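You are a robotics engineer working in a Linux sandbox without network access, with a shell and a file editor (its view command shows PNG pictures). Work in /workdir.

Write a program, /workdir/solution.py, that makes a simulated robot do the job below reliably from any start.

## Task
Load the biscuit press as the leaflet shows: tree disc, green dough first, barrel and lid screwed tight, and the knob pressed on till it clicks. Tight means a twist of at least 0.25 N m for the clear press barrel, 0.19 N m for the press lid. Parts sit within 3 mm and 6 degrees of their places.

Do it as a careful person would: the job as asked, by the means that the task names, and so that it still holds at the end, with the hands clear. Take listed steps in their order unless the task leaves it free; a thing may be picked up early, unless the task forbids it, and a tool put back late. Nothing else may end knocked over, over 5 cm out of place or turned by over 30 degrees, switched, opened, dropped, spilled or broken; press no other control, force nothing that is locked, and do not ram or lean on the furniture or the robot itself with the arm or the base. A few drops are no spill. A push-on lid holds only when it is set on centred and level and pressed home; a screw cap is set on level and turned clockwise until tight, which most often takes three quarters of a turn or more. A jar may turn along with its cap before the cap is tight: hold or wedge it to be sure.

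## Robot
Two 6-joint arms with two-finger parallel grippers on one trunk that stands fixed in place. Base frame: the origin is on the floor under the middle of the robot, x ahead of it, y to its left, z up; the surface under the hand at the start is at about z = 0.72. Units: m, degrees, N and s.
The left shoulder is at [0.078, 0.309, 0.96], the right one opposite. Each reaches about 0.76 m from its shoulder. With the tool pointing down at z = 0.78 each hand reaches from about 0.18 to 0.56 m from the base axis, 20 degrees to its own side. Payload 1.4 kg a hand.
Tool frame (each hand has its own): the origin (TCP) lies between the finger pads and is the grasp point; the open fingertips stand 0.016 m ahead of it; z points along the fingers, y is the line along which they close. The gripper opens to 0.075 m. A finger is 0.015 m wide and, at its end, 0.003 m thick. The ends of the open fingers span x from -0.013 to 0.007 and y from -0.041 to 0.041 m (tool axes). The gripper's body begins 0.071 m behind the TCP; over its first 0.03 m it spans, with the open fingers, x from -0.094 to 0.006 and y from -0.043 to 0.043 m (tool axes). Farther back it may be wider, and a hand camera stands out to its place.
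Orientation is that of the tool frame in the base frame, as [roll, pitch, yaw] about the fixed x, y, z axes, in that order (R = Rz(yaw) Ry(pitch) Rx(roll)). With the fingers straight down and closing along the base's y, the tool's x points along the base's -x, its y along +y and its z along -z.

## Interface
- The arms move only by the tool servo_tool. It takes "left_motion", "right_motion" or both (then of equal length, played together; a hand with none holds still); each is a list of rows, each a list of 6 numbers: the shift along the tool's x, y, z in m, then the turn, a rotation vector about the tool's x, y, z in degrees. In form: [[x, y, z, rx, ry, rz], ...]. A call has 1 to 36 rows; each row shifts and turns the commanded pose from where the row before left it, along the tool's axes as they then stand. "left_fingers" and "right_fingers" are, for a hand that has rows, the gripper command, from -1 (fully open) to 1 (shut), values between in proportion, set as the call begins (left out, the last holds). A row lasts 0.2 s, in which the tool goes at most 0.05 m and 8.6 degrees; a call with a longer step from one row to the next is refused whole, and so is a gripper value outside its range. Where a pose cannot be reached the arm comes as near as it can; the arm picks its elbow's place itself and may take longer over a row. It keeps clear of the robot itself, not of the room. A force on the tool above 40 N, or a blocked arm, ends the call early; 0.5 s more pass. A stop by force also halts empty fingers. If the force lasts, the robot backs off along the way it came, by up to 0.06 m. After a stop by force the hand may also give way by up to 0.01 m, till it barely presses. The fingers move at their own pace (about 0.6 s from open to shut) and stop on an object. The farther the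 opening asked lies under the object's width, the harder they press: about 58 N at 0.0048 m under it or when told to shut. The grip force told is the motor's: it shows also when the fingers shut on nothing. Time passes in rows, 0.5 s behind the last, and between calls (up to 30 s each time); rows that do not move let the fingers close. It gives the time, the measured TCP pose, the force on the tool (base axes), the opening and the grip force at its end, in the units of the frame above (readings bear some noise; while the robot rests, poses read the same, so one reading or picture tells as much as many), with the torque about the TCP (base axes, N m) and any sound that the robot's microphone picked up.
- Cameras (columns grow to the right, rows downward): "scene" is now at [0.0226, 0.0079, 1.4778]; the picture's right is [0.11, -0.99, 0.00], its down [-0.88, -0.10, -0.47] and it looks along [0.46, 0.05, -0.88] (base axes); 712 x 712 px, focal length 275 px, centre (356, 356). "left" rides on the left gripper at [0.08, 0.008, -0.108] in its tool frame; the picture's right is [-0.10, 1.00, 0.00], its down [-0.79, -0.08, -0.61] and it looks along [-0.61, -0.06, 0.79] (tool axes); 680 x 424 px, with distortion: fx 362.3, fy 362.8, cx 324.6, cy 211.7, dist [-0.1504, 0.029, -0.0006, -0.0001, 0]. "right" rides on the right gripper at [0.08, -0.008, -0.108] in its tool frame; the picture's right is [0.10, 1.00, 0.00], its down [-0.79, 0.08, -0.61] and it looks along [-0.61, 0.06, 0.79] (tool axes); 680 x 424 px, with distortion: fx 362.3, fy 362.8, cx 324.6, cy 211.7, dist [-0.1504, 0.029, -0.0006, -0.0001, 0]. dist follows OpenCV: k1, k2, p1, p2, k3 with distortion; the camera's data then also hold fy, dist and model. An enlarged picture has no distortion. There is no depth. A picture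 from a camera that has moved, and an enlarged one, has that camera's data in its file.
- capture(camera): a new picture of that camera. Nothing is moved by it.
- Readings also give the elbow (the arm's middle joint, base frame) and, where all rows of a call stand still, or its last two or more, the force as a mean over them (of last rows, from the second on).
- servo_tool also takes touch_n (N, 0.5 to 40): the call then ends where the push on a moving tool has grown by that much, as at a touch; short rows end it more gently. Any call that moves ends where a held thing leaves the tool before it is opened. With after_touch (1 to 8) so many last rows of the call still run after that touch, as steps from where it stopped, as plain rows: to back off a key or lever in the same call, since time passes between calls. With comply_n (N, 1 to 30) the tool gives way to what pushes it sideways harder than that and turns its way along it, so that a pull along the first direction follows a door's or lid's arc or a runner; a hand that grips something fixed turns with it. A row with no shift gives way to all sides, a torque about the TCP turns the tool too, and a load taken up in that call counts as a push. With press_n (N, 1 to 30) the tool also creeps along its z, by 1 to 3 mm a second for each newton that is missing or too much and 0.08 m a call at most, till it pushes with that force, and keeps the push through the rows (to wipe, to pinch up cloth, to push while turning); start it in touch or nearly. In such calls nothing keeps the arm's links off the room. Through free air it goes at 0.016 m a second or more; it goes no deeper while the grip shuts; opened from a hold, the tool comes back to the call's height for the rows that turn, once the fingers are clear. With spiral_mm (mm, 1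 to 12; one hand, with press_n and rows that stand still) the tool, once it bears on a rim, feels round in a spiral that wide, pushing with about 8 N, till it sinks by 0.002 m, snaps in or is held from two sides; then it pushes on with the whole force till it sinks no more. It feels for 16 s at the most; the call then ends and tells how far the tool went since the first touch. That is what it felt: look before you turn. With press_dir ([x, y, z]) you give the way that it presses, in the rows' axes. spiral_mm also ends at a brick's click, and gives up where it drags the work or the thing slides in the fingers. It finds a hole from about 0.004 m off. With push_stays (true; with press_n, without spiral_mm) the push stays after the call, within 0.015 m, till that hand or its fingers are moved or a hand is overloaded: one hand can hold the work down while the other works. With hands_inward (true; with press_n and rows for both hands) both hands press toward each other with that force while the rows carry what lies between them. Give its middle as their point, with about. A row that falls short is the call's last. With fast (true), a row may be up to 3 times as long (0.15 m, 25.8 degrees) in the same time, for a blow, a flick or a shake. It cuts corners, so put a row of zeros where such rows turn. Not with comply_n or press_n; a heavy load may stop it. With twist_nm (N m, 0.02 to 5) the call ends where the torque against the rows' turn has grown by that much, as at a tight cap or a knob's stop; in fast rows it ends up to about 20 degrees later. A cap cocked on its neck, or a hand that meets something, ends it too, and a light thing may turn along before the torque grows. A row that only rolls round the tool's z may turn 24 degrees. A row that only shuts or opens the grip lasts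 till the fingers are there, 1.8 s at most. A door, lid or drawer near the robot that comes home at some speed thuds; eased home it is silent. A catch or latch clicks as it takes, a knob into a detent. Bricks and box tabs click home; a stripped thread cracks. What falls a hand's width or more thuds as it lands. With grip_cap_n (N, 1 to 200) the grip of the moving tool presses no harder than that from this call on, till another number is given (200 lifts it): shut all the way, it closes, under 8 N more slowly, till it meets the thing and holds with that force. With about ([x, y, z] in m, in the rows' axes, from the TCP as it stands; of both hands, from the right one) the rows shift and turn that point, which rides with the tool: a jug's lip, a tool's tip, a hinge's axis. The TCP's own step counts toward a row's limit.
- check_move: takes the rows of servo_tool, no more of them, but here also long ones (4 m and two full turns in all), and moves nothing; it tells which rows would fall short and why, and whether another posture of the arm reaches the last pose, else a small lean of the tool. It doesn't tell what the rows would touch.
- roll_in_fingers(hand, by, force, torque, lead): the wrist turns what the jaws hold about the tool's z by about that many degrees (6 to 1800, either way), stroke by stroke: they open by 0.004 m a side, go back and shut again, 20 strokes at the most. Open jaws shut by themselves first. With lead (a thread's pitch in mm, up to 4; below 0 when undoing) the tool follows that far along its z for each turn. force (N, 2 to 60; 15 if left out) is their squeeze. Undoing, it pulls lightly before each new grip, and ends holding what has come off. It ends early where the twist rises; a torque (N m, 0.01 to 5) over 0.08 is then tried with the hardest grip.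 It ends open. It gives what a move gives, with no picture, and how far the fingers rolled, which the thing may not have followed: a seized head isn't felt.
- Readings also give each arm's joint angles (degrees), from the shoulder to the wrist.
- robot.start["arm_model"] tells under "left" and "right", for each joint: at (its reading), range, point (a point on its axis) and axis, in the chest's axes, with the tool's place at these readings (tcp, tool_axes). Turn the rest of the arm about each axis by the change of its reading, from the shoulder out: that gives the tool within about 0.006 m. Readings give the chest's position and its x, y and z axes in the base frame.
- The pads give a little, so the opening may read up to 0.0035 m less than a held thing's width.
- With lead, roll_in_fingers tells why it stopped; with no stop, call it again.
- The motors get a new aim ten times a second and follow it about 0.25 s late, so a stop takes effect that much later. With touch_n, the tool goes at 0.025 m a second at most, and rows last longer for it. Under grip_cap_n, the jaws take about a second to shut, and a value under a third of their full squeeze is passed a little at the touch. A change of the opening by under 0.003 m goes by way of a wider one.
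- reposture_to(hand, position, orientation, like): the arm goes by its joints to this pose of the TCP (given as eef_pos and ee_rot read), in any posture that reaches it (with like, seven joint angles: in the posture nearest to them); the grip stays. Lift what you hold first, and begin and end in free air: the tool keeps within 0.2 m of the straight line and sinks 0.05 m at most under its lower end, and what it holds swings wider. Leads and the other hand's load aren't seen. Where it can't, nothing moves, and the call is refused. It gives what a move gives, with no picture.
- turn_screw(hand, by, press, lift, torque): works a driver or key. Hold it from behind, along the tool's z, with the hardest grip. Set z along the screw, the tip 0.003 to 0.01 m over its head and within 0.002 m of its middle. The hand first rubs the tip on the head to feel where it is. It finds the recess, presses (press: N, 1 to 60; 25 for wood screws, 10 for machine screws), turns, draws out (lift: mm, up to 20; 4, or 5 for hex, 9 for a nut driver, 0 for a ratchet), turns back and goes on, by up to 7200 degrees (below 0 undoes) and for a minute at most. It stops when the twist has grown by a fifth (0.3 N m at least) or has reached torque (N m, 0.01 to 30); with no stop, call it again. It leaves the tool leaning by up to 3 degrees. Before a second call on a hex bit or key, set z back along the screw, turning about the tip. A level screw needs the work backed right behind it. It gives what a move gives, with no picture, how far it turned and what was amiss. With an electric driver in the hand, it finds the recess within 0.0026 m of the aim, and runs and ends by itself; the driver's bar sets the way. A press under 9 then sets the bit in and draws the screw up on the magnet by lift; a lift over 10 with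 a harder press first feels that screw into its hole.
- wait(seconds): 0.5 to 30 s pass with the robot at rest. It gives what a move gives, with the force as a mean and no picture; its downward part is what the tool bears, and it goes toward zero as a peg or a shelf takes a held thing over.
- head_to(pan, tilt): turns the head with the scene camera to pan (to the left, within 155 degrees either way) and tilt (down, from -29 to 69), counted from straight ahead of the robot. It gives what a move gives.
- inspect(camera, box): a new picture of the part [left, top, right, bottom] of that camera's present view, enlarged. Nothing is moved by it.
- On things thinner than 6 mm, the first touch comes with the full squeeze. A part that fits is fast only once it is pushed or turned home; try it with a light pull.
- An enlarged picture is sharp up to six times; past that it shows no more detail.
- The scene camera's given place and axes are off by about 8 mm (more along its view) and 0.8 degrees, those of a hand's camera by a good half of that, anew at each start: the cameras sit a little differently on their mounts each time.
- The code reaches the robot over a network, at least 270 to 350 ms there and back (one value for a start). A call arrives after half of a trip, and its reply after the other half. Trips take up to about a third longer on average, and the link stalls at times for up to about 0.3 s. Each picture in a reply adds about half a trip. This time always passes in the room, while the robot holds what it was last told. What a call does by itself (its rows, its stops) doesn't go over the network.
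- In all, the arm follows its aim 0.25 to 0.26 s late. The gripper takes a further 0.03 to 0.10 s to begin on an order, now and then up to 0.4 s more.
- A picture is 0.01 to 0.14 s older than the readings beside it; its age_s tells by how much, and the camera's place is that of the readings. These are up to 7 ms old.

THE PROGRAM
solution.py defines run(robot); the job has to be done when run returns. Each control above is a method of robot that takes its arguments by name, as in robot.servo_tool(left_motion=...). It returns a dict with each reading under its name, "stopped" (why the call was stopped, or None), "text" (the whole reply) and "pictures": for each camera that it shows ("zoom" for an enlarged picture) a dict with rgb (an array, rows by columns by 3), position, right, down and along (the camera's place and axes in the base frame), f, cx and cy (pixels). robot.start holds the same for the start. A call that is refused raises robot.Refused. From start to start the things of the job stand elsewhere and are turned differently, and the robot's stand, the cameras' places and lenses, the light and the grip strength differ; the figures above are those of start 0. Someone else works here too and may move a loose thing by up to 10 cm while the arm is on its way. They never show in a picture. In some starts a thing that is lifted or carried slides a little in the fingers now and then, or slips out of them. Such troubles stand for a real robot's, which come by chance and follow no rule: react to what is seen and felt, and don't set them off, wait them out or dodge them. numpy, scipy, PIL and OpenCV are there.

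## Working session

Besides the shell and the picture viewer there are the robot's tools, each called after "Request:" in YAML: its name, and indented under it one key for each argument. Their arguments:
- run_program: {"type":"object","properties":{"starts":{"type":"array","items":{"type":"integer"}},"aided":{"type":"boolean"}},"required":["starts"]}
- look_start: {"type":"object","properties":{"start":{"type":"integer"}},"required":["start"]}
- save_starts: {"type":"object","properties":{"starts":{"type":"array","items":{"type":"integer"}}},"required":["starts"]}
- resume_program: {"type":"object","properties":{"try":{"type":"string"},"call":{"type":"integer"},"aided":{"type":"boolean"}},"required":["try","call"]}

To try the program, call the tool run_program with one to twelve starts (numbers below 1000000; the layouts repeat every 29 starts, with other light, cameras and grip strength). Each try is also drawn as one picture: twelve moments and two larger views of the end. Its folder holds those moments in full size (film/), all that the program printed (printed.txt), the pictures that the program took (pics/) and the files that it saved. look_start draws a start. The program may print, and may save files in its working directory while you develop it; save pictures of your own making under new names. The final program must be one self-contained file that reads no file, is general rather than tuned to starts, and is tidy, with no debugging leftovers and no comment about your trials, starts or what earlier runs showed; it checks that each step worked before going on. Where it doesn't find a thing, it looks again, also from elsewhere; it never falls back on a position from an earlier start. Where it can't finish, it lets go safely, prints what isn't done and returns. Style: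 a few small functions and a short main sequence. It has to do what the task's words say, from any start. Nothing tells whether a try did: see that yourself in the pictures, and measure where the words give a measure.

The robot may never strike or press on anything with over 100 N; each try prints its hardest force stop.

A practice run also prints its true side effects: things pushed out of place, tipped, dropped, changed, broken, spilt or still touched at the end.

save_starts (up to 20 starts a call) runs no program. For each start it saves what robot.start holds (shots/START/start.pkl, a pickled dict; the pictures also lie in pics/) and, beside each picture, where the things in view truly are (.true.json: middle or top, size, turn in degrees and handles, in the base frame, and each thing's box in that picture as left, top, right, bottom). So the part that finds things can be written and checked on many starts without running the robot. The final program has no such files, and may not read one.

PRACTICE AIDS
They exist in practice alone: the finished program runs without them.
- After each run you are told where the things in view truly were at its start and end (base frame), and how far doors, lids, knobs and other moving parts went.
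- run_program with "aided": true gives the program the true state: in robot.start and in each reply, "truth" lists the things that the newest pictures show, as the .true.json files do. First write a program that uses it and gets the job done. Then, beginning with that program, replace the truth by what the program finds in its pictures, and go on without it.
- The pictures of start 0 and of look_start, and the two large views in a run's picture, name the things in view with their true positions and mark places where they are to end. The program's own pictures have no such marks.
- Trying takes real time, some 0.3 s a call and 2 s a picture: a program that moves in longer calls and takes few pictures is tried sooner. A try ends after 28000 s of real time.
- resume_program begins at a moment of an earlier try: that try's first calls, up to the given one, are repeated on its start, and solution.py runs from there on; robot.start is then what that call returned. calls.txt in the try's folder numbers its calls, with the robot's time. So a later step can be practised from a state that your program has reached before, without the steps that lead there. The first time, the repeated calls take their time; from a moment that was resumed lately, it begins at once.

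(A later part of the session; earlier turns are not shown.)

Request:
run_program:
  starts: [157,189,161,184,182,149,158,152,154,163,185,180]
  aided: true

```text
start 157: the program ran to its end; ended at 766 s after 554 calls; force stops 0; side effects: none; picture: runs/057_start157/film.png
truly, at the start (base frame, m): biscuit press foot middle [0.519, -0.124, 0.733], turned -9.0 degrees; tree disc middle [0.417, 0.333, 0.741], turned -84.0 degrees; green dough roll middle [0.617, 0.285, 0.745], turned -98.0 degrees; cream dough roll middle [0.218, 0.162, 0.737], turned -164.0 degrees; press plunger middle [0.317, 0.193, 0.767], turned 40.0 degrees; clear press barrel middle [0.467, -0.246, 0.769], turned 32.0 degrees; press lid middle [0.523, 0.035, 0.728], turned 111.0 degrees; plunger knob middle [0.369, 0.104, 0.733], turned 15.0 degrees; star disc middle [0.425, 0.253, 0.741], turned -84.0 degrees; disc holder middle [0.417, 0.333, 0.73], turned 6.0 degrees; heart disc middle [0.409, 0.412, 0.741], turned -84.0 degrees; dough board middle [0.602, 0.285, 0.724], turned -21.0 degrees
truly, at the end (base frame, m): biscuit press foot middle [0.364, -0.065, 0.733], turned -89.0 degrees; tree disc middle [0.365, -0.066, 0.735], turned 44.0 degrees; green dough roll middle [0.365, -0.066, 0.754], turned 158.0 degrees; cream dough roll middle [0.365, -0.065, 0.788], turned -121.0 degrees; press plunger middle [0.365, -0.065, 0.852], turned -26.0 degrees; clear press barrel middle [0.364, -0.065, 0.786], turned 133.0 degrees; press lid middle [0.364, -0.065, 0.834], turned -144.0 degrees; plunger knob middle [0.365, -0.065, 0.899], turned 23.0 degrees; heart disc middle [0.408, 0.413, 0.741], turned -84.0 degrees; disc holder middle [0.416, 0.333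, 0.73], turned 6.0 degrees; star disc middle [0.424, 0.253, 0.741], turned -84.0 degrees; icing pen pack middle [0.4, -0.84, 0.75], turned -95.0 degrees; dough board middle [0.602, 0.285, 0.724], turned -21.0 degrees; sprinkle tin middle [0.31, -0.88, 0.753], turned -90.0 degrees; ginger star pack middle [0.495, -0.845, 0.753], turned -86.0 degrees
done

start 189: the program ran to its end; ended at 889 s after 630 calls; force stops 0; side effects: none; picture: runs/057_start189/film.png
truly, at the start (base frame, m): biscuit press foot middle [0.48, 0.144, 0.733], turned -148.0 degrees; tree disc middle [0.278, 0.161, 0.741], turned -61.0 degrees; green dough roll middle [0.412, 0.215, 0.737], turned -75.0 degrees; cream dough roll middle [0.213, 0.34, 0.737], turned 154.0 degrees; press plunger middle [0.607, -0.042, 0.767], turned -93.0 degrees; clear press barrel middle [0.426, 0.071, 0.769], turned 51.0 degrees; press lid middle [0.53, 0.265, 0.728], turned -113.0 degrees; plunger knob middle [0.598, 0.184, 0.733], turned -36.0 degrees; star disc middle [0.317, 0.091, 0.741], turned -61.0 degrees; disc holder middle [0.278, 0.161, 0.73], turned 29.0 degrees; heart disc middle [0.24, 0.231, 0.741], turned -61.0 degrees; dough board middle [0.354, 0.368, 0.724], turned 45.0 degrees
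truly, at the end (base frame, m): biscuit press foot middle [0.408, -0.078, 0.733], turned 56.0 degrees; tree disc middle [0.409, -0.078, 0.735], turned -133.0 degrees; green dough roll middle [0.41, -0.077, 0.754], turned -169.0 degrees; cream dough roll middle [0.408, -0.076, 0.788], turned 141.0 degrees; press plunger middle [0.409, -0.078, 0.852], turned -178.0 degrees; clear press barrel middle [0.408, -0.078, 0.786], turned 95.0 degrees; press lid middle [0.408, -0.078, 0.834], turned -39.0 degrees; plunger knob middle [0.409, -0.078, 0.899], turned -87.0 degrees; dough board middle [0.354, 0.368, 0.724], turned 45.0 degrees; leaflet middle [0.623, 0.506, 0.853], turned -47.0 degrees; heart disc middle [0.24, 0.231, 0.741], turned -61.0 degrees; disc holder middle [0.278, 0.161, 0.73], turned 29.0 degrees
done

start 161: the program ran to its end; ended at 746 s after 551 calls; force stops 0; side effects: none; picture: runs/057_start161/film.png
truly, at the start (base frame, m): biscuit press foot middle [0.403, 0.056, 0.733], turned -32.0 degrees; tree disc middle [0.42, 0.419, 0.741], turned -92.0 degrees; green dough roll middle [0.52, 0.229, 0.737], turned 67.0 degrees; cream dough roll middle [0.212, 0.32, 0.737], turned -97.0 degrees; press plunger middle [0.504, -0.046, 0.767], turned 88.0 degrees; clear press barrel middle [0.336, 0.208, 0.769], turned -102.0 degrees; press lid middle [0.583, 0.131, 0.728], turned 134.0 degrees; plunger knob middle [0.439, 0.149, 0.733], turned -179.0 degrees; star disc middle [0.417, 0.339, 0.741], turned -92.0 degrees; disc holder middle [0.42, 0.419, 0.73], turned -2.0 degrees; dough board middle [0.51, 0.41, 0.724], turned 0.0 degrees; heart disc middle [0.423, 0.499, 0.741], turned -92.0 degrees
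truly, at the end (base frame, m): biscuit press foot middle [0.322, 0.022, 0.733], turned -154.0 degrees; tree disc middle [0.323, 0.022, 0.735], turned 41.0 degrees; green dough roll middle [0.323, 0.023, 0.754], turned -40.0 degrees; cream dough roll middle [0.321, 0.024, 0.788], turned -172.0 degrees; press plunger middle [0.322, 0.022, 0.852], turned 64.0 degrees; clear press barrel middle [0.322, 0.022, 0.786], turned -67.0 degrees; press lid middle [0.322, 0.022, 0.834], turned -171.0 degrees; plunger knob middle [0.322, 0.022, 0.899], turned 130.0 degrees; heart disc middle [0.423, 0.499, 0.741], turned -92.0 degrees; disc holder middle [0.42, 0.419, 0.73], turned -2.0 degrees; star disc middle [0.417, 0.339, 0.741], turned -92.0 degrees; dough board middle [0.51, 0.41, 0.724], turned 0.0 degrees; icing pen pack middle [0.4, -0.74, 0.75], turned -95.0 degrees; sprinkle tin middle [0.31, -0.78, 0.753], turned -90.0 degrees; ginger star pack middle [0.495, -0.745, 0.753], turned -86.0 degrees; red pizza box inner wall middle [0.41, -0.856, 0.741], turned to -0.0 degrees (shut 90.0, open 0.0)
truly, parts that move: red pizza box inner wall turns from 90 (shut) to 0 (open) degrees: -0 at the start, -0 to -0 on the way, -0 at the end
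done

start 184: the program ran to its end; ended at 720 s after 529 calls; force stops 0; side effects: none; picture: runs/057_start184/film.png
truly, at the start (base frame, m): biscuit press foot middle [0.494, -0.274, 0.733], turned 147.0 degrees; tree disc middle [0.395, 0.206, 0.741], turned -102.0 degrees; green dough roll middle [0.611, 0.163, 0.737], turned 137.0 degrees; cream dough roll middle [0.394, -0.159, 0.737], turned -83.0 degrees; press plunger middle [0.335, -0.429, 0.767], turned 162.0 degrees; clear press barrel middle [0.256, -0.338, 0.769], turned 59.0 degrees; press lid middle [0.457, -0.059, 0.728], turned -58.0 degrees; plunger knob middle [0.334, -0.03, 0.733], turned -99.0 degrees; star disc middle [0.379, 0.128, 0.741], turned -102.0 degrees; disc holder middle [0.395, 0.206, 0.73], turned -12.0 degrees; dough board middle [0.51, 0.16, 0.724], turned 0.0 degrees; heart disc middle [0.411, 0.284, 0.741], turned -102.0 degrees
truly, at the end (base frame, m): biscuit press foot middle [0.358, -0.103, 0.733], turned 171.0 degrees; tree disc middle [0.358, -0.102, 0.735], turned -144.0 degrees; cream dough roll middle [0.357, -0.104, 0.788], turned -108.0 degrees; press plunger middle [0.358, -0.103, 0.852], turned -173.0 degrees; clear press barrel middle [0.358, -0.103, 0.786], turned 164.0 degrees; press lid middle [0.358, -0.103, 0.834], turned 29.0 degrees; plunger knob middle [0.358, -0.103, 0.899], turned -107.0 degrees; heart disc middle [0.411, 0.284, 0.741], turned -102.0 degrees; disc holder middle [0.395, 0.206, 0.73], turned -12.0 degrees; star disc middle [0.379, 0.128, 0.741], turned -102.0 degrees
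done

start 182: the program ran to its end; ended at 816 s after 555 calls; force stops 0; side effects: none; picture: runs/057_start182/film.png
truly, at the start (base frame, m): biscuit press foot middle [0.498, -0.196, 0.733], turned -82.0 degrees; tree disc middle [0.453, 0.2, 0.741], turned -97.0 degrees; green dough roll middle [0.338, 0.013, 0.737], turned -128.0 degrees; cream dough roll middle [0.331, -0.059, 0.737], turned -109.0 degrees; press plunger middle [0.367, -0.166, 0.767], turned -155.0 degrees; clear press barrel middle [0.519, -0.042, 0.769], turned 34.0 degrees; press lid middle [0.651, -0.319, 0.728], turned 132.0 degrees; plunger knob middle [0.4, -0.257, 0.733], turned -6.0 degrees; heart disc middle [0.464, 0.279, 0.741], turned -97.0 degrees; disc holder middle [0.453, 0.2, 0.73], turned -7.0 degrees; star disc middle [0.443, 0.121, 0.741], turned -97.0 degrees; dough board middle [0.56, 0.16, 0.724], turned 0.0 degrees
truly, at the end (base frame, m): biscuit press foot middle [0.415, -0.09, 0.733], turned 166.0 degrees; tree disc middle [0.415, -0.09, 0.735], turned -150.0 degrees; green dough roll middle [0.414, -0.091, 0.754], turned 147.0 degrees; cream dough roll middle [0.415, -0.09, 0.788], turned -153.0 degrees; press plunger middle [0.415, -0.09, 0.852], turned 160.0 degrees; clear press barrel middle [0.415, -0.09, 0.786], turned 108.0 degrees; press lid middle [0.415, -0.09, 0.834], turned -53.0 degrees; plunger knob middle [0.415, -0.09, 0.899], turned 18.0 degrees; heart disc middle [0.461, 0.279, 0.741], turned -97.0 degrees; disc holder middle [0.451, 0.2, 0.73], turned -7.0 degrees
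the press foot is not seen where it should be
done

start 149: the program ran to its end; ended at 1875 s after 1101 calls; force stops 0; side effects: none; picture: runs/057_start149/film.png
truly, at the start (base frame, m): biscuit press foot middle [0.48, -0.143, 0.733], turned -148.0 degrees; tree disc middle [0.66, 0.073, 0.741], turned -135.0 degrees; green dough roll middle [0.594, -0.075, 0.737], turned 109.0 degrees; cream dough roll middle [0.519, 0.049, 0.737], turned 55.0 degrees; press plunger middle [0.499, -0.264, 0.767], turned 116.0 degrees; clear press barrel middle [0.405, -0.027, 0.769], turned -84.0 degrees; press lid middle [0.463, -0.432, 0.728], turned 17.0 degrees; plunger knob middle [0.308, -0.101, 0.733], turned -43.0 degrees; leaflet middle [0.737, -0.403, 0.853], turned -134.0 degrees
truly, at the end (base frame, m): biscuit press foot middle [0.37, 0.109, 0.733], turned -164.0 degrees; tree disc middle [0.371, 0.109, 0.735], turned 178.0 degrees; green dough roll middle [0.372, 0.109, 0.754], turned 151.0 degrees; cream dough roll middle [0.37, 0.11, 0.788], turned 60.0 degrees; press plunger middle [0.37, 0.108, 0.852], turned 168.0 degrees; clear press barrel middle [0.37, 0.109, 0.786], turned 53.0 degrees; press lid middle [0.463, -0.432, 0.728], turned 17.0 degrees; plunger knob middle [0.308, -0.101, 0.733], turned -43.0 degrees
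a pose is out of reach
the press lid is not seen in its place
the press lid is not seen in its place
the press lid is not seen in its place
the press lid is not seen in its place
the press lid is not seen in its place
the press lid is not seen in its place
the press lid is not seen in its place
the press lid is not seen in its place
the press lid is not seen in its place
the press lid is not seen in its place
the press lid is not seen in its place
the press lid is not seen in its place
the press lid is not seen in its place
the press lid is not seen in its place
the press lid is not seen in its place
the press lid is not seen in its place
not done: load press lid, tighten press lid, load plunger knob

start 158: the program ran to its end; ended at 786 s after 578 calls; force stops 0; side effects: none; picture: runs/057_start158/film.png
truly, at the start (base frame, m): biscuit press foot middle [0.408, -0.017, 0.733], turned -158.0 degrees; tree disc middle [0.335, 0.218, 0.741], turned -64.0 degrees; green dough roll middle [0.593, 0.203, 0.742], turned 1.0 degrees; cream dough roll middle [0.54, -0.038, 0.737], turned -111.0 degrees; press plunger middle [0.527, -0.168, 0.767], turned -73.0 degrees; clear press barrel middle [0.642, -0.268, 0.769], turned 179.0 degrees; press lid middle [0.238, -0.016, 0.728], turned -43.0 degrees; plunger knob middle [0.426, -0.108, 0.733], turned -98.0 degrees; star disc middle [0.369, 0.146, 0.741], turned -64.0 degrees; disc holder middle [0.335, 0.218, 0.73], turned 26.0 degrees; heart disc middle [0.3, 0.29, 0.741], turned -64.0 degrees; dough board middle [0.552, 0.163, 0.724], turned 29.0 degrees
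truly, at the end (base frame, m): biscuit press foot middle [0.362, 0.032, 0.733], turned 36.0 degrees; tree disc middle [0.363, 0.031, 0.735], turned 146.0 degrees; green dough roll middle [0.362, 0.032, 0.754], turned -134.0 degrees; cream dough roll middle [0.363, 0.031, 0.788], turned -143.0 degrees; press plunger middle [0.362, 0.032, 0.852], turned -95.0 degrees; clear press barrel middle [0.362, 0.032, 0.786], turned -67.0 degrees; press lid middle [0.362, 0.032, 0.834], turned 21.0 degrees; plunger knob middle [0.362, 0.032, 0.899], turned -68.0 degrees; heart disc middle [0.3, 0.29, 0.741], turned -64.0 degrees; disc holder middle [0.335, 0.218, 0.73], turned 26.0 degrees; star disc middle [0.369, 0.146, 0.741], turned -64.0 degrees
done

start 152: the program ran to its end; ended at 1302 s after 724 calls; force stops 0; side effects: none; picture: runs/057_start152/film.png
truly, at the start (base frame, m): biscuit press foot middle [0.508, -0.095, 0.733], turned -117.0 degrees; tree disc middle [0.388, 0.111, 0.741], turned -110.0 degrees; green dough roll middle [0.5, -0.206, 0.737], turned 25.0 degrees; cream dough roll middle [0.613, -0.107, 0.737], turned 169.0 degrees; press plunger middle [0.5, -0.295, 0.767], turned 157.0 degrees; clear press barrel middle [0.62, -0.47, 0.769], turned -100.0 degrees; press lid middle [0.384, -0.059, 0.728], turned -173.0 degrees; plunger knob middle [0.392, -0.437, 0.733], turned -161.0 degrees; star disc middle [0.361, 0.035, 0.741], turned -110.0 degrees; disc holder middle [0.388, 0.111, 0.73], turned -20.0 degrees; heart disc middle [0.415, 0.186, 0.741], turned -110.0 degrees; dough board middle [0.56, 0.11, 0.724], turned 0.0 degrees
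truly, at the end (base frame, m): biscuit press foot middle [0.403, -0.163, 0.733], turned 173.0 degrees; tree disc middle [0.403, -0.163, 0.735], turned 166.0 degrees; green dough roll middle [0.405, -0.163, 0.754], turned 14.0 degrees; cream dough roll middle [0.403, -0.161, 0.788], turned -172.0 degrees; press plunger middle [0.5, -0.295, 0.767], turned 157.0 degrees; clear press barrel middle [0.403, -0.163, 0.786], turned 22.0 degrees; press lid middle [0.384, -0.059, 0.728], turned -173.0 degrees; plunger knob middle [0.401, -0.437, 0.737], turned -178.0 degrees; disc holder middle [0.39, -0.376, 0.73], turned -123.0 degrees; star disc middle [0.331, -0.325, 0.741], turned 160.0 degrees; heart disc middle [0.47, -0.405, 0.737], turned 144.0 degrees
the cream dough roll is not seen in its place
the cream dough roll is not seen in its place
the cream dough roll is not seen in its place
the cream dough roll is not seen in its place
the cream dough roll is not seen between the fingers
the cream dough roll is not seen between the fingers
the cream dough roll is not seen between the fingers
the fingers missed the cream dough roll
the cream dough roll is not seen where it should be
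the cream dough roll is not seen in its place
the fingers missed the cream dough roll
the fingers missed the cream dough roll
the fingers missed the cream dough roll
the fingers missed the cream dough roll
the cream dough roll lies another way
not done: load cream dough roll, load press plunger, load press lid, tighten press lid, load plunger knob

start 154: the program ran to its end; ended at 813 s after 571 calls; force stops 0; side effects: none; picture: runs/057_start154/film.png
truly, at the start (base frame, m): biscuit press foot middle [0.534, -0.188, 0.733], turned 39.0 degrees; tree disc middle [0.458, 0.356, 0.741], turned -116.0 degrees; green dough roll middle [0.563, 0.013, 0.737], turned -44.0 degrees; cream dough roll middle [0.67, 0.127, 0.737], turned -10.0 degrees; press plunger middle [0.474, -0.012, 0.767], turned -88.0 degrees; clear press barrel middle [0.586, 0.144, 0.769], turned -141.0 degrees; press lid middle [0.468, 0.154, 0.728], turned 82.0 degrees; plunger knob middle [0.492, 0.079, 0.733], turned 152.0 degrees; star disc middle [0.423, 0.284, 0.741], turned -116.0 degrees; heart disc middle [0.493, 0.428, 0.741], turned -116.0 degrees; disc holder middle [0.458, 0.356, 0.73], turned -26.0 degrees
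truly, at the end (base frame, m): biscuit press foot middle [0.318, -0.038, 0.733], turned -24.0 degrees; tree disc middle [0.318, -0.037, 0.735], turned 42.0 degrees; green dough roll middle [0.318, -0.04, 0.754], turned -47.0 degrees; cream dough roll middle [0.318, -0.039, 0.788], turned -104.0 degrees; press plunger middle [0.318, -0.039, 0.852], turned -121.0 degrees; clear press barrel middle [0.318, -0.038, 0.786], turned -77.0 degrees; press lid middle [0.318, -0.038, 0.834], turned 172.0 degrees; plunger knob middle [0.318, -0.039, 0.899], turned 97.0 degrees; heart disc middle [0.492, 0.428, 0.741], turned -116.0 degrees; disc holder middle [0.457, 0.356, 0.73], turned -26.0 degrees; star disc middle [0.422, 0.284, 0.741], turned -116.0 degrees; dough board middle [0.61, 0.31, 0.724], turned 0.0 degrees; icing pen pack middle [0.5, -0.84, 0.75], turned -95.0 degrees; sprinkle tin middle [0.41, -0.88, 0.753], turned -90.0 degrees
the plunger knob is not where it was
done

start 163: the program ran to its end; ended at 776 s after 578 calls; force stops 0; side effects: none; picture: runs/057_start163/film.png
truly, at the start (base frame, m): biscuit press foot middle [0.498, -0.321, 0.733], turned -38.0 degrees; tree disc middle [0.334, 0.107, 0.741], turned -121.0 degrees; green dough roll middle [0.324, 0.339, 0.737], turned 20.0 degrees; cream dough roll middle [0.51, 0.028, 0.737], turned 146.0 degrees; press plunger middle [0.454, -0.13, 0.767], turned 6.0 degrees; clear press barrel middle [0.622, -0.259, 0.769], turned -165.0 degrees; press lid middle [0.34, -0.126, 0.728], turned 52.0 degrees; plunger knob middle [0.557, -0.117, 0.733], turned 29.0 degrees; heart disc middle [0.376, 0.176, 0.741], turned -121.0 degrees; dough board middle [0.51, 0.21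, 0.724], turned 0.0 degrees; disc holder middle [0.334, 0.107, 0.73], turned -31.0 degrees; star disc middle [0.293, 0.039, 0.741], turned -121.0 degrees
truly, at the end (base frame, m): biscuit press foot middle [0.337, -0.07, 0.733], turned -129.0 degrees; tree disc middle [0.337, -0.07, 0.735], turned 104.0 degrees; green dough roll middle [0.339, -0.069, 0.754], turned -119.0 degrees; cream dough roll middle [0.339, -0.07, 0.788], turned 150.0 degrees; press plunger middle [0.337, -0.07, 0.852], turned -20.0 degrees; clear press barrel middle [0.337, -0.07, 0.786], turned -164.0 degrees; press lid middle [0.337, -0.07, 0.834], turned 154.0 degrees; plunger knob middle [0.337, -0.07, 0.899], turned 88.0 degrees; heart disc middle [0.375, 0.176, 0.741], turned -121.0 degrees; dough board middle [0.51, 0.21, 0.724], turned 0.0 degrees
done

start 185: the program ran to its end; ended at 772 s after 533 calls; force stops 0; side effects: none; picture: runs/057_start185/film.png
truly, at the start (base frame, m): biscuit press foot middle [0.348, -0.154, 0.733], turned 93.0 degrees; tree disc middle [0.365, 0.176, 0.741], turned -66.0 degrees; green dough roll middle [0.623, 0.073, 0.737], turned -51.0 degrees; cream dough roll middle [0.576, 0.271, 0.745], turned 20.0 degrees; press plunger middle [0.631, -0.175, 0.767], turned 131.0 degrees; clear press barrel middle [0.444, -0.155, 0.769], turned -86.0 degrees; press lid middle [0.524, -0.136, 0.728], turned 69.0 degrees; plunger knob middle [0.42, 0.013, 0.733], turned 119.0 degrees; heart disc middle [0.332, 0.249, 0.741], turned -66.0 degrees; disc holder middle [0.365, 0.176, 0.73], turned 24.0 degrees; star disc middle [0.398, 0.104, 0.741], turned -66.0 degrees; dough board middle [0.569, 0.243, 0.724], turned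 8.0 degrees
truly, at the end (base frame, m): biscuit press foot middle [0.334, -0.062, 0.733], turned 46.0 degrees; tree disc middle [0.335, -0.062, 0.735], turned 147.0 degrees; green dough roll middle [0.336, -0.061, 0.754], turned -165.0 degrees; cream dough roll middle [0.334, -0.061, 0.788], turned -109.0 degrees; press plunger middle [0.334, -0.062, 0.852], turned 144.0 degrees; clear press barrel middle [0.334, -0.062, 0.786], turned 6.0 degrees; press lid middle [0.334, -0.062, 0.834], turned -119.0 degrees; plunger knob middle [0.334, -0.062, 0.899], turned -161.0 degrees; heart disc middle [0.332, 0.249, 0.741], turned -66.0 degrees; disc holder middle [0.365, 0.176, 0.73], turned 24.0 degrees; dough board middle [0.569, 0.243, 0.724], turned 8.0 degrees
done

start 180: the program ran to its end; ended at 786 s after 560 calls; force stops 0; side effects: none; picture: runs/057_start180/film.png
truly, at the start (base frame, m): biscuit press foot middle [0.45, -0.323, 0.733], turned -86.0 degrees; tree disc middle [0.345, 0.102, 0.741], turned -74.0 degrees; green dough roll middle [0.645, 0.095, 0.737], turned -12.0 degrees; cream dough roll middle [0.55, 0.121, 0.745], turned 132.0 degrees; press plunger middle [0.652, -0.06, 0.767], turned 3.0 degrees; clear press barrel middle [0.413, -0.13, 0.769], turned -160.0 degrees; press lid middle [0.518, -0.136, 0.728], turned 87.0 degrees; plunger knob middle [0.584, -0.286, 0.733], turned 10.0 degrees; heart disc middle [0.323, 0.179, 0.741], turned -74.0 degrees; dough board middle [0.517, 0.141, 0.724], turned -7.0 degrees; star disc middle [0.367, 0.025, 0.741], turned -74.0 degrees; disc holder middle [0.345, 0.102, 0.73], turned 16.0 degrees
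truly, at the end (base frame, m): biscuit press foot middle [0.315, -0.089, 0.733], turned -85.0 degrees; tree disc middle [0.315, -0.088, 0.735], turned 167.0 degrees; green dough roll middle [0.316, -0.088, 0.754], turned -123.0 degrees; cream dough roll middle [0.313, -0.088, 0.788], turned 30.0 degrees; press plunger middle [0.315, -0.089, 0.852], turned 45.0 degrees; clear press barrel middle [0.315, -0.089, 0.786], turned -69.0 degrees; press lid middle [0.315, -0.089, 0.834], turned -100.0 degrees; plunger knob middle [0.315, -0.089, 0.899], turned 90.0 degrees; heart disc middle [0.323, 0.179, 0.741], turned -74.0 degrees
done
```

```bash
cd /workdir && ls && wc -l src/*.py && python3 dev/sm.py 057
```

```text
__pycache__
dev
go.sh
lg.sh
lg2.sh
mk.sh
mkx.sh
pics
runs
shots
sm.sh
solution.py
src
start0
tmp
   92 src/1_geometry.py
  149 src/2_shapes.py
  218 src/3_vision.py
  229 src/4_hand.py
  132 src/5_plan.py
  236 src/6_bench.py
  420 src/7_job.py
 1476 total
057_start149 | foo r15down | tre l45 x6 z12.4(0.4,1.3,t1.4,m0.99) | bar l15 x3 z20.8 | T z20.7 z20.9 z19.4 z18. z16.5 [57 38] z16.4 | gre r30 x4 
   !!@314 !! a pose is out of reach z16. | cre l20 x3 z50. | plu r25 x5 z85.3 
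   !!@482 !! the lid is not seen in its place 
   !!@1101 load lid, tighten lid, load knob real 2244 cpu 335
057_start152 | foo r15down | tre r20 x2 z13.1 | bar r35down | bar r15 x8 z20.8 | T z20.6 z20.8 z19.3 z17.8(-0.,0.1,t0.3,m0.5) z16.4(-0.,0.2,t0.3,m0.51) [55 61] z16.3(-0.,0.2,t0.3,m0.48) | gre r5 x3 z16. | cre r40 x4 
   !!@362 !! the cream is not seen in its place cream101!![-27. 268.2 -51.1] | cre r35 
   !!@517 !! the cream is not seen between the fingers star0!![15.6 447.8 -112.8] heart0!![-49.4 491.8 -135.8] r35 
   !!@527 !! the cream is not seen between the fingers star0!![-26.4 452.8 -130.8] heart0!![-0.4 445.8 -151.8] r35 
   !!@533 !! the cream is not seen between the fingers star0!![-3.4 466.8 -115.8] heart0!![-15.4 471.8 -139.8] r35down star0!![6.6 357.8 0.2] heart0!![-79.4 587.8 4.2] cream107!![-95.8 -160.7 -45.8] | cre 
   !!@569 !! the fingers missed the cream star0!![6.6 357.8 0.2] heart0!![-79.4 587.8 4.2] cream152!![-97.4 -162.3 -44.1] | cre <582:short: row 1 (row 1: joint 6 at its end (1 is at the shoulder); short by 0.> 
   !!@588 !! the cream is not seen where it should be heart0!![-79.4 587.8 4.2] 
   !!@623 !! the cream is not seen in its place heart0!![-79.4 587.8 4.2] crea
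057_start154 | foo r15down | tre l15 x2 z13.5 | bar l25down | bar r15 x3 z21.2 | T z20.9 z21.2 z19.6 z18.2 z16.7 [38 51] z16.6 | gre r35 x3 z16. | cre l45 x3 z50. | plu r15 x6 z85.5 | lid l15 x7 z109.6 | T z110. z110. z108.5 z107.1 [33] z105.5 [54 50] z105.4 | kno 
   !!@532 !! the knob is not where it was | kno l15 x3 z165.7 
   !!@571 !! done real 1251 cpu 113
057_start157 | foo r15down | tre l15 x2 z13.3 | bar r15 x3 z20.9 | T z20.7 z20.9 z19.3 z17.8 z16.6 [63 56] z16.4 | gre l25 x4 z16. | cre l25down | cre l15 x3 z50. | plu l15 x4 z84.7 | lid l15 x8 z109.7 | T z109.9 z109.8 z108.4 z106.9 [30] z105.4 [47 49] z105.5 | kno r15 x4 z165.6 
   !!@554 !! done real 1160 cpu 85
057_start158 | foo l15down | tre l15 x2 z13. | bar r35down | bar r15 x3 z20.8 | T z20.6 z20.8 z19.3 z17.8 z16.3 [34 47] z16.2 [51 56] z16.3 | gre l45 x3 z16. | cre r20 x3 z50. | plu r15 x3 z85.2 | lid r40 x9 z109.3 | T z109.8 z109.5 z107.9 z106.5 [29] z105.2 [58 59] z104.8 | kno r15 x4 z165.2 
   !!@578 !! done real 1231 cpu 88
057_start161 | foo l15down | tre l15 x3 z13. | bar l15 x3 z20.8 | T z20.5 z20.7 z19.2 z17.8 z16.3 [53 40] z16.1 | gre l15 x3 z16. <252:short: row 1 (row 1: the arm would meet the robot's body; short by 0.035 m > <253:short: row 1 (row 1: the arm would meet the robot's body; short by 0.059 m > <254:short: row 1 (row 1: the arm would meet the robot's body; short by 0.058 m > <255:short: row 1 (row 1: the arm would meet the robot's body; short by 0.069 m > | cre <263:short: row 4, 5 (row 4: the arm would meet the robot's body; short by 0.011> <264:short by 0.012 m and 0.0 degrees)> l25down | cre l15 x4 z50. | plu r15 x4 z84.9 | lid l20 x9 z109.5 | T z109.9 z109.5 z108.1 z106.5 z105. [41 44] z105. | kno l15 x3 z165.5 
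   !!@551 !! done real 1135 cpu 94
057_start163 | foo r15down | tre l15 x2 z13.1 | bar r30down | bar r0 x3 z20.7 | T z20.4 z20.6 z19.1 z17.5 z16.2 [34 39] z16.1 [50 42] z16.1 | gre l15 x4 z16. | cre r25 x3 z50.(-0.,0.,t0.0,m0.5) | plu r15 x3 z85.2 | lid r45 x7 z109. | T z109.8 z109.5 z108. z106.6 [27] z105.2 [44 43] z105. | kno r15 x4 z165.4 
   !!@578 !! done real 1182 cpu 86
057_start180 | foo r15down | tre l30 x2 z13.2 | bar r5 x3 z20.7 | T z20.6 z20.7 z19.2 z17.8 z16.3 [67 47] z16.1 | gre l40 x3 z16. | cre l15 x3 z50. | plu r45down | plu r15 x4 z85.1 | lid r10 x8 z109.4 | T z109.8 z109.7 z108.2 z106.7 [32] z105.2 [65 51] z105.1 | kno r20 x3 z165.2 
   !!@560 !! done real 1216 cpu 104
057_start182 | foo 
   !!@20 !! the foot is not seen where it should be | foo r25down | tre l25 x2 z13.5 | bar r15 x3 z21.1 | T z20.7 z21. z19.4 z18. z16.4 [53 49] z16.4 | gre r15 x3 z16. | cre l45 x3 z50. | plu r25 x4 z85.2 | lid r30 x8 z109.5 | T z110. z109.8 z108.1 z106.8 [41] z105.3 [54 49] z105.2 | kno r15 x3 z165.5 
   !!@555 !! done real 1227 cpu 107
057_start184 | foo r15down | tre l15 x4 z12.9 | bar r5 x3 z20.8 | T z20.5 z20.8 z19.3 z17.8 z16.4 [55 45] z16.3 | gre l25 x4 z16. | cre r0 x3 z50. | plu r15 x3 z85.2 | lid r5 x9 z109.3 | T z109.9 z109.6 z108.2 z106.8 [30] z105.2 [57 45] z105.1 | kno l40 x5 z165.1(0.2,-1.3,t0.3,m0.93) 
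   !!@529 !! done real 1124 cpu 89
057_start185 | foo r15down | tre l20 x2 z13.3 | bar r15 x3 z21.3 | T z20.8 z21.1 z19.5 z18. z16.7 [47 41] z16.5 | gre l35 x3 z16. | cre l15 x3 z50. | plu r30 x5 z85.1 | lid r15 x7 z109.9 | T z109.8 z109.9 z108.3 z106.8 [30] z105.3 [37 47] z105.4 | kno r5 x3 z165.3 
   !!@533 !! done real 1317 cpu 141
057_start189 | foo l10down | tre l15 x2 z12.8 | bar l15 x4 z20.8 | T z20.8 z21.1 z19.6 z18.1 z16.7 [40 38] z16.6 | gre l25 x4 z16. | cre l35down | cre r15 x3 z50. | plu l45down | plu r15 x3 z85.3 | lid l30 x7 z109.6 | T z109.9 z109.7 z108.1 z106.5 [36] z105.3 [67 49] z105.3 | kno l30 x10 z165.5(0.6,-1.4,t0.6,m0.98) 
   !!@630 !! done real 1301 cpu 93
```

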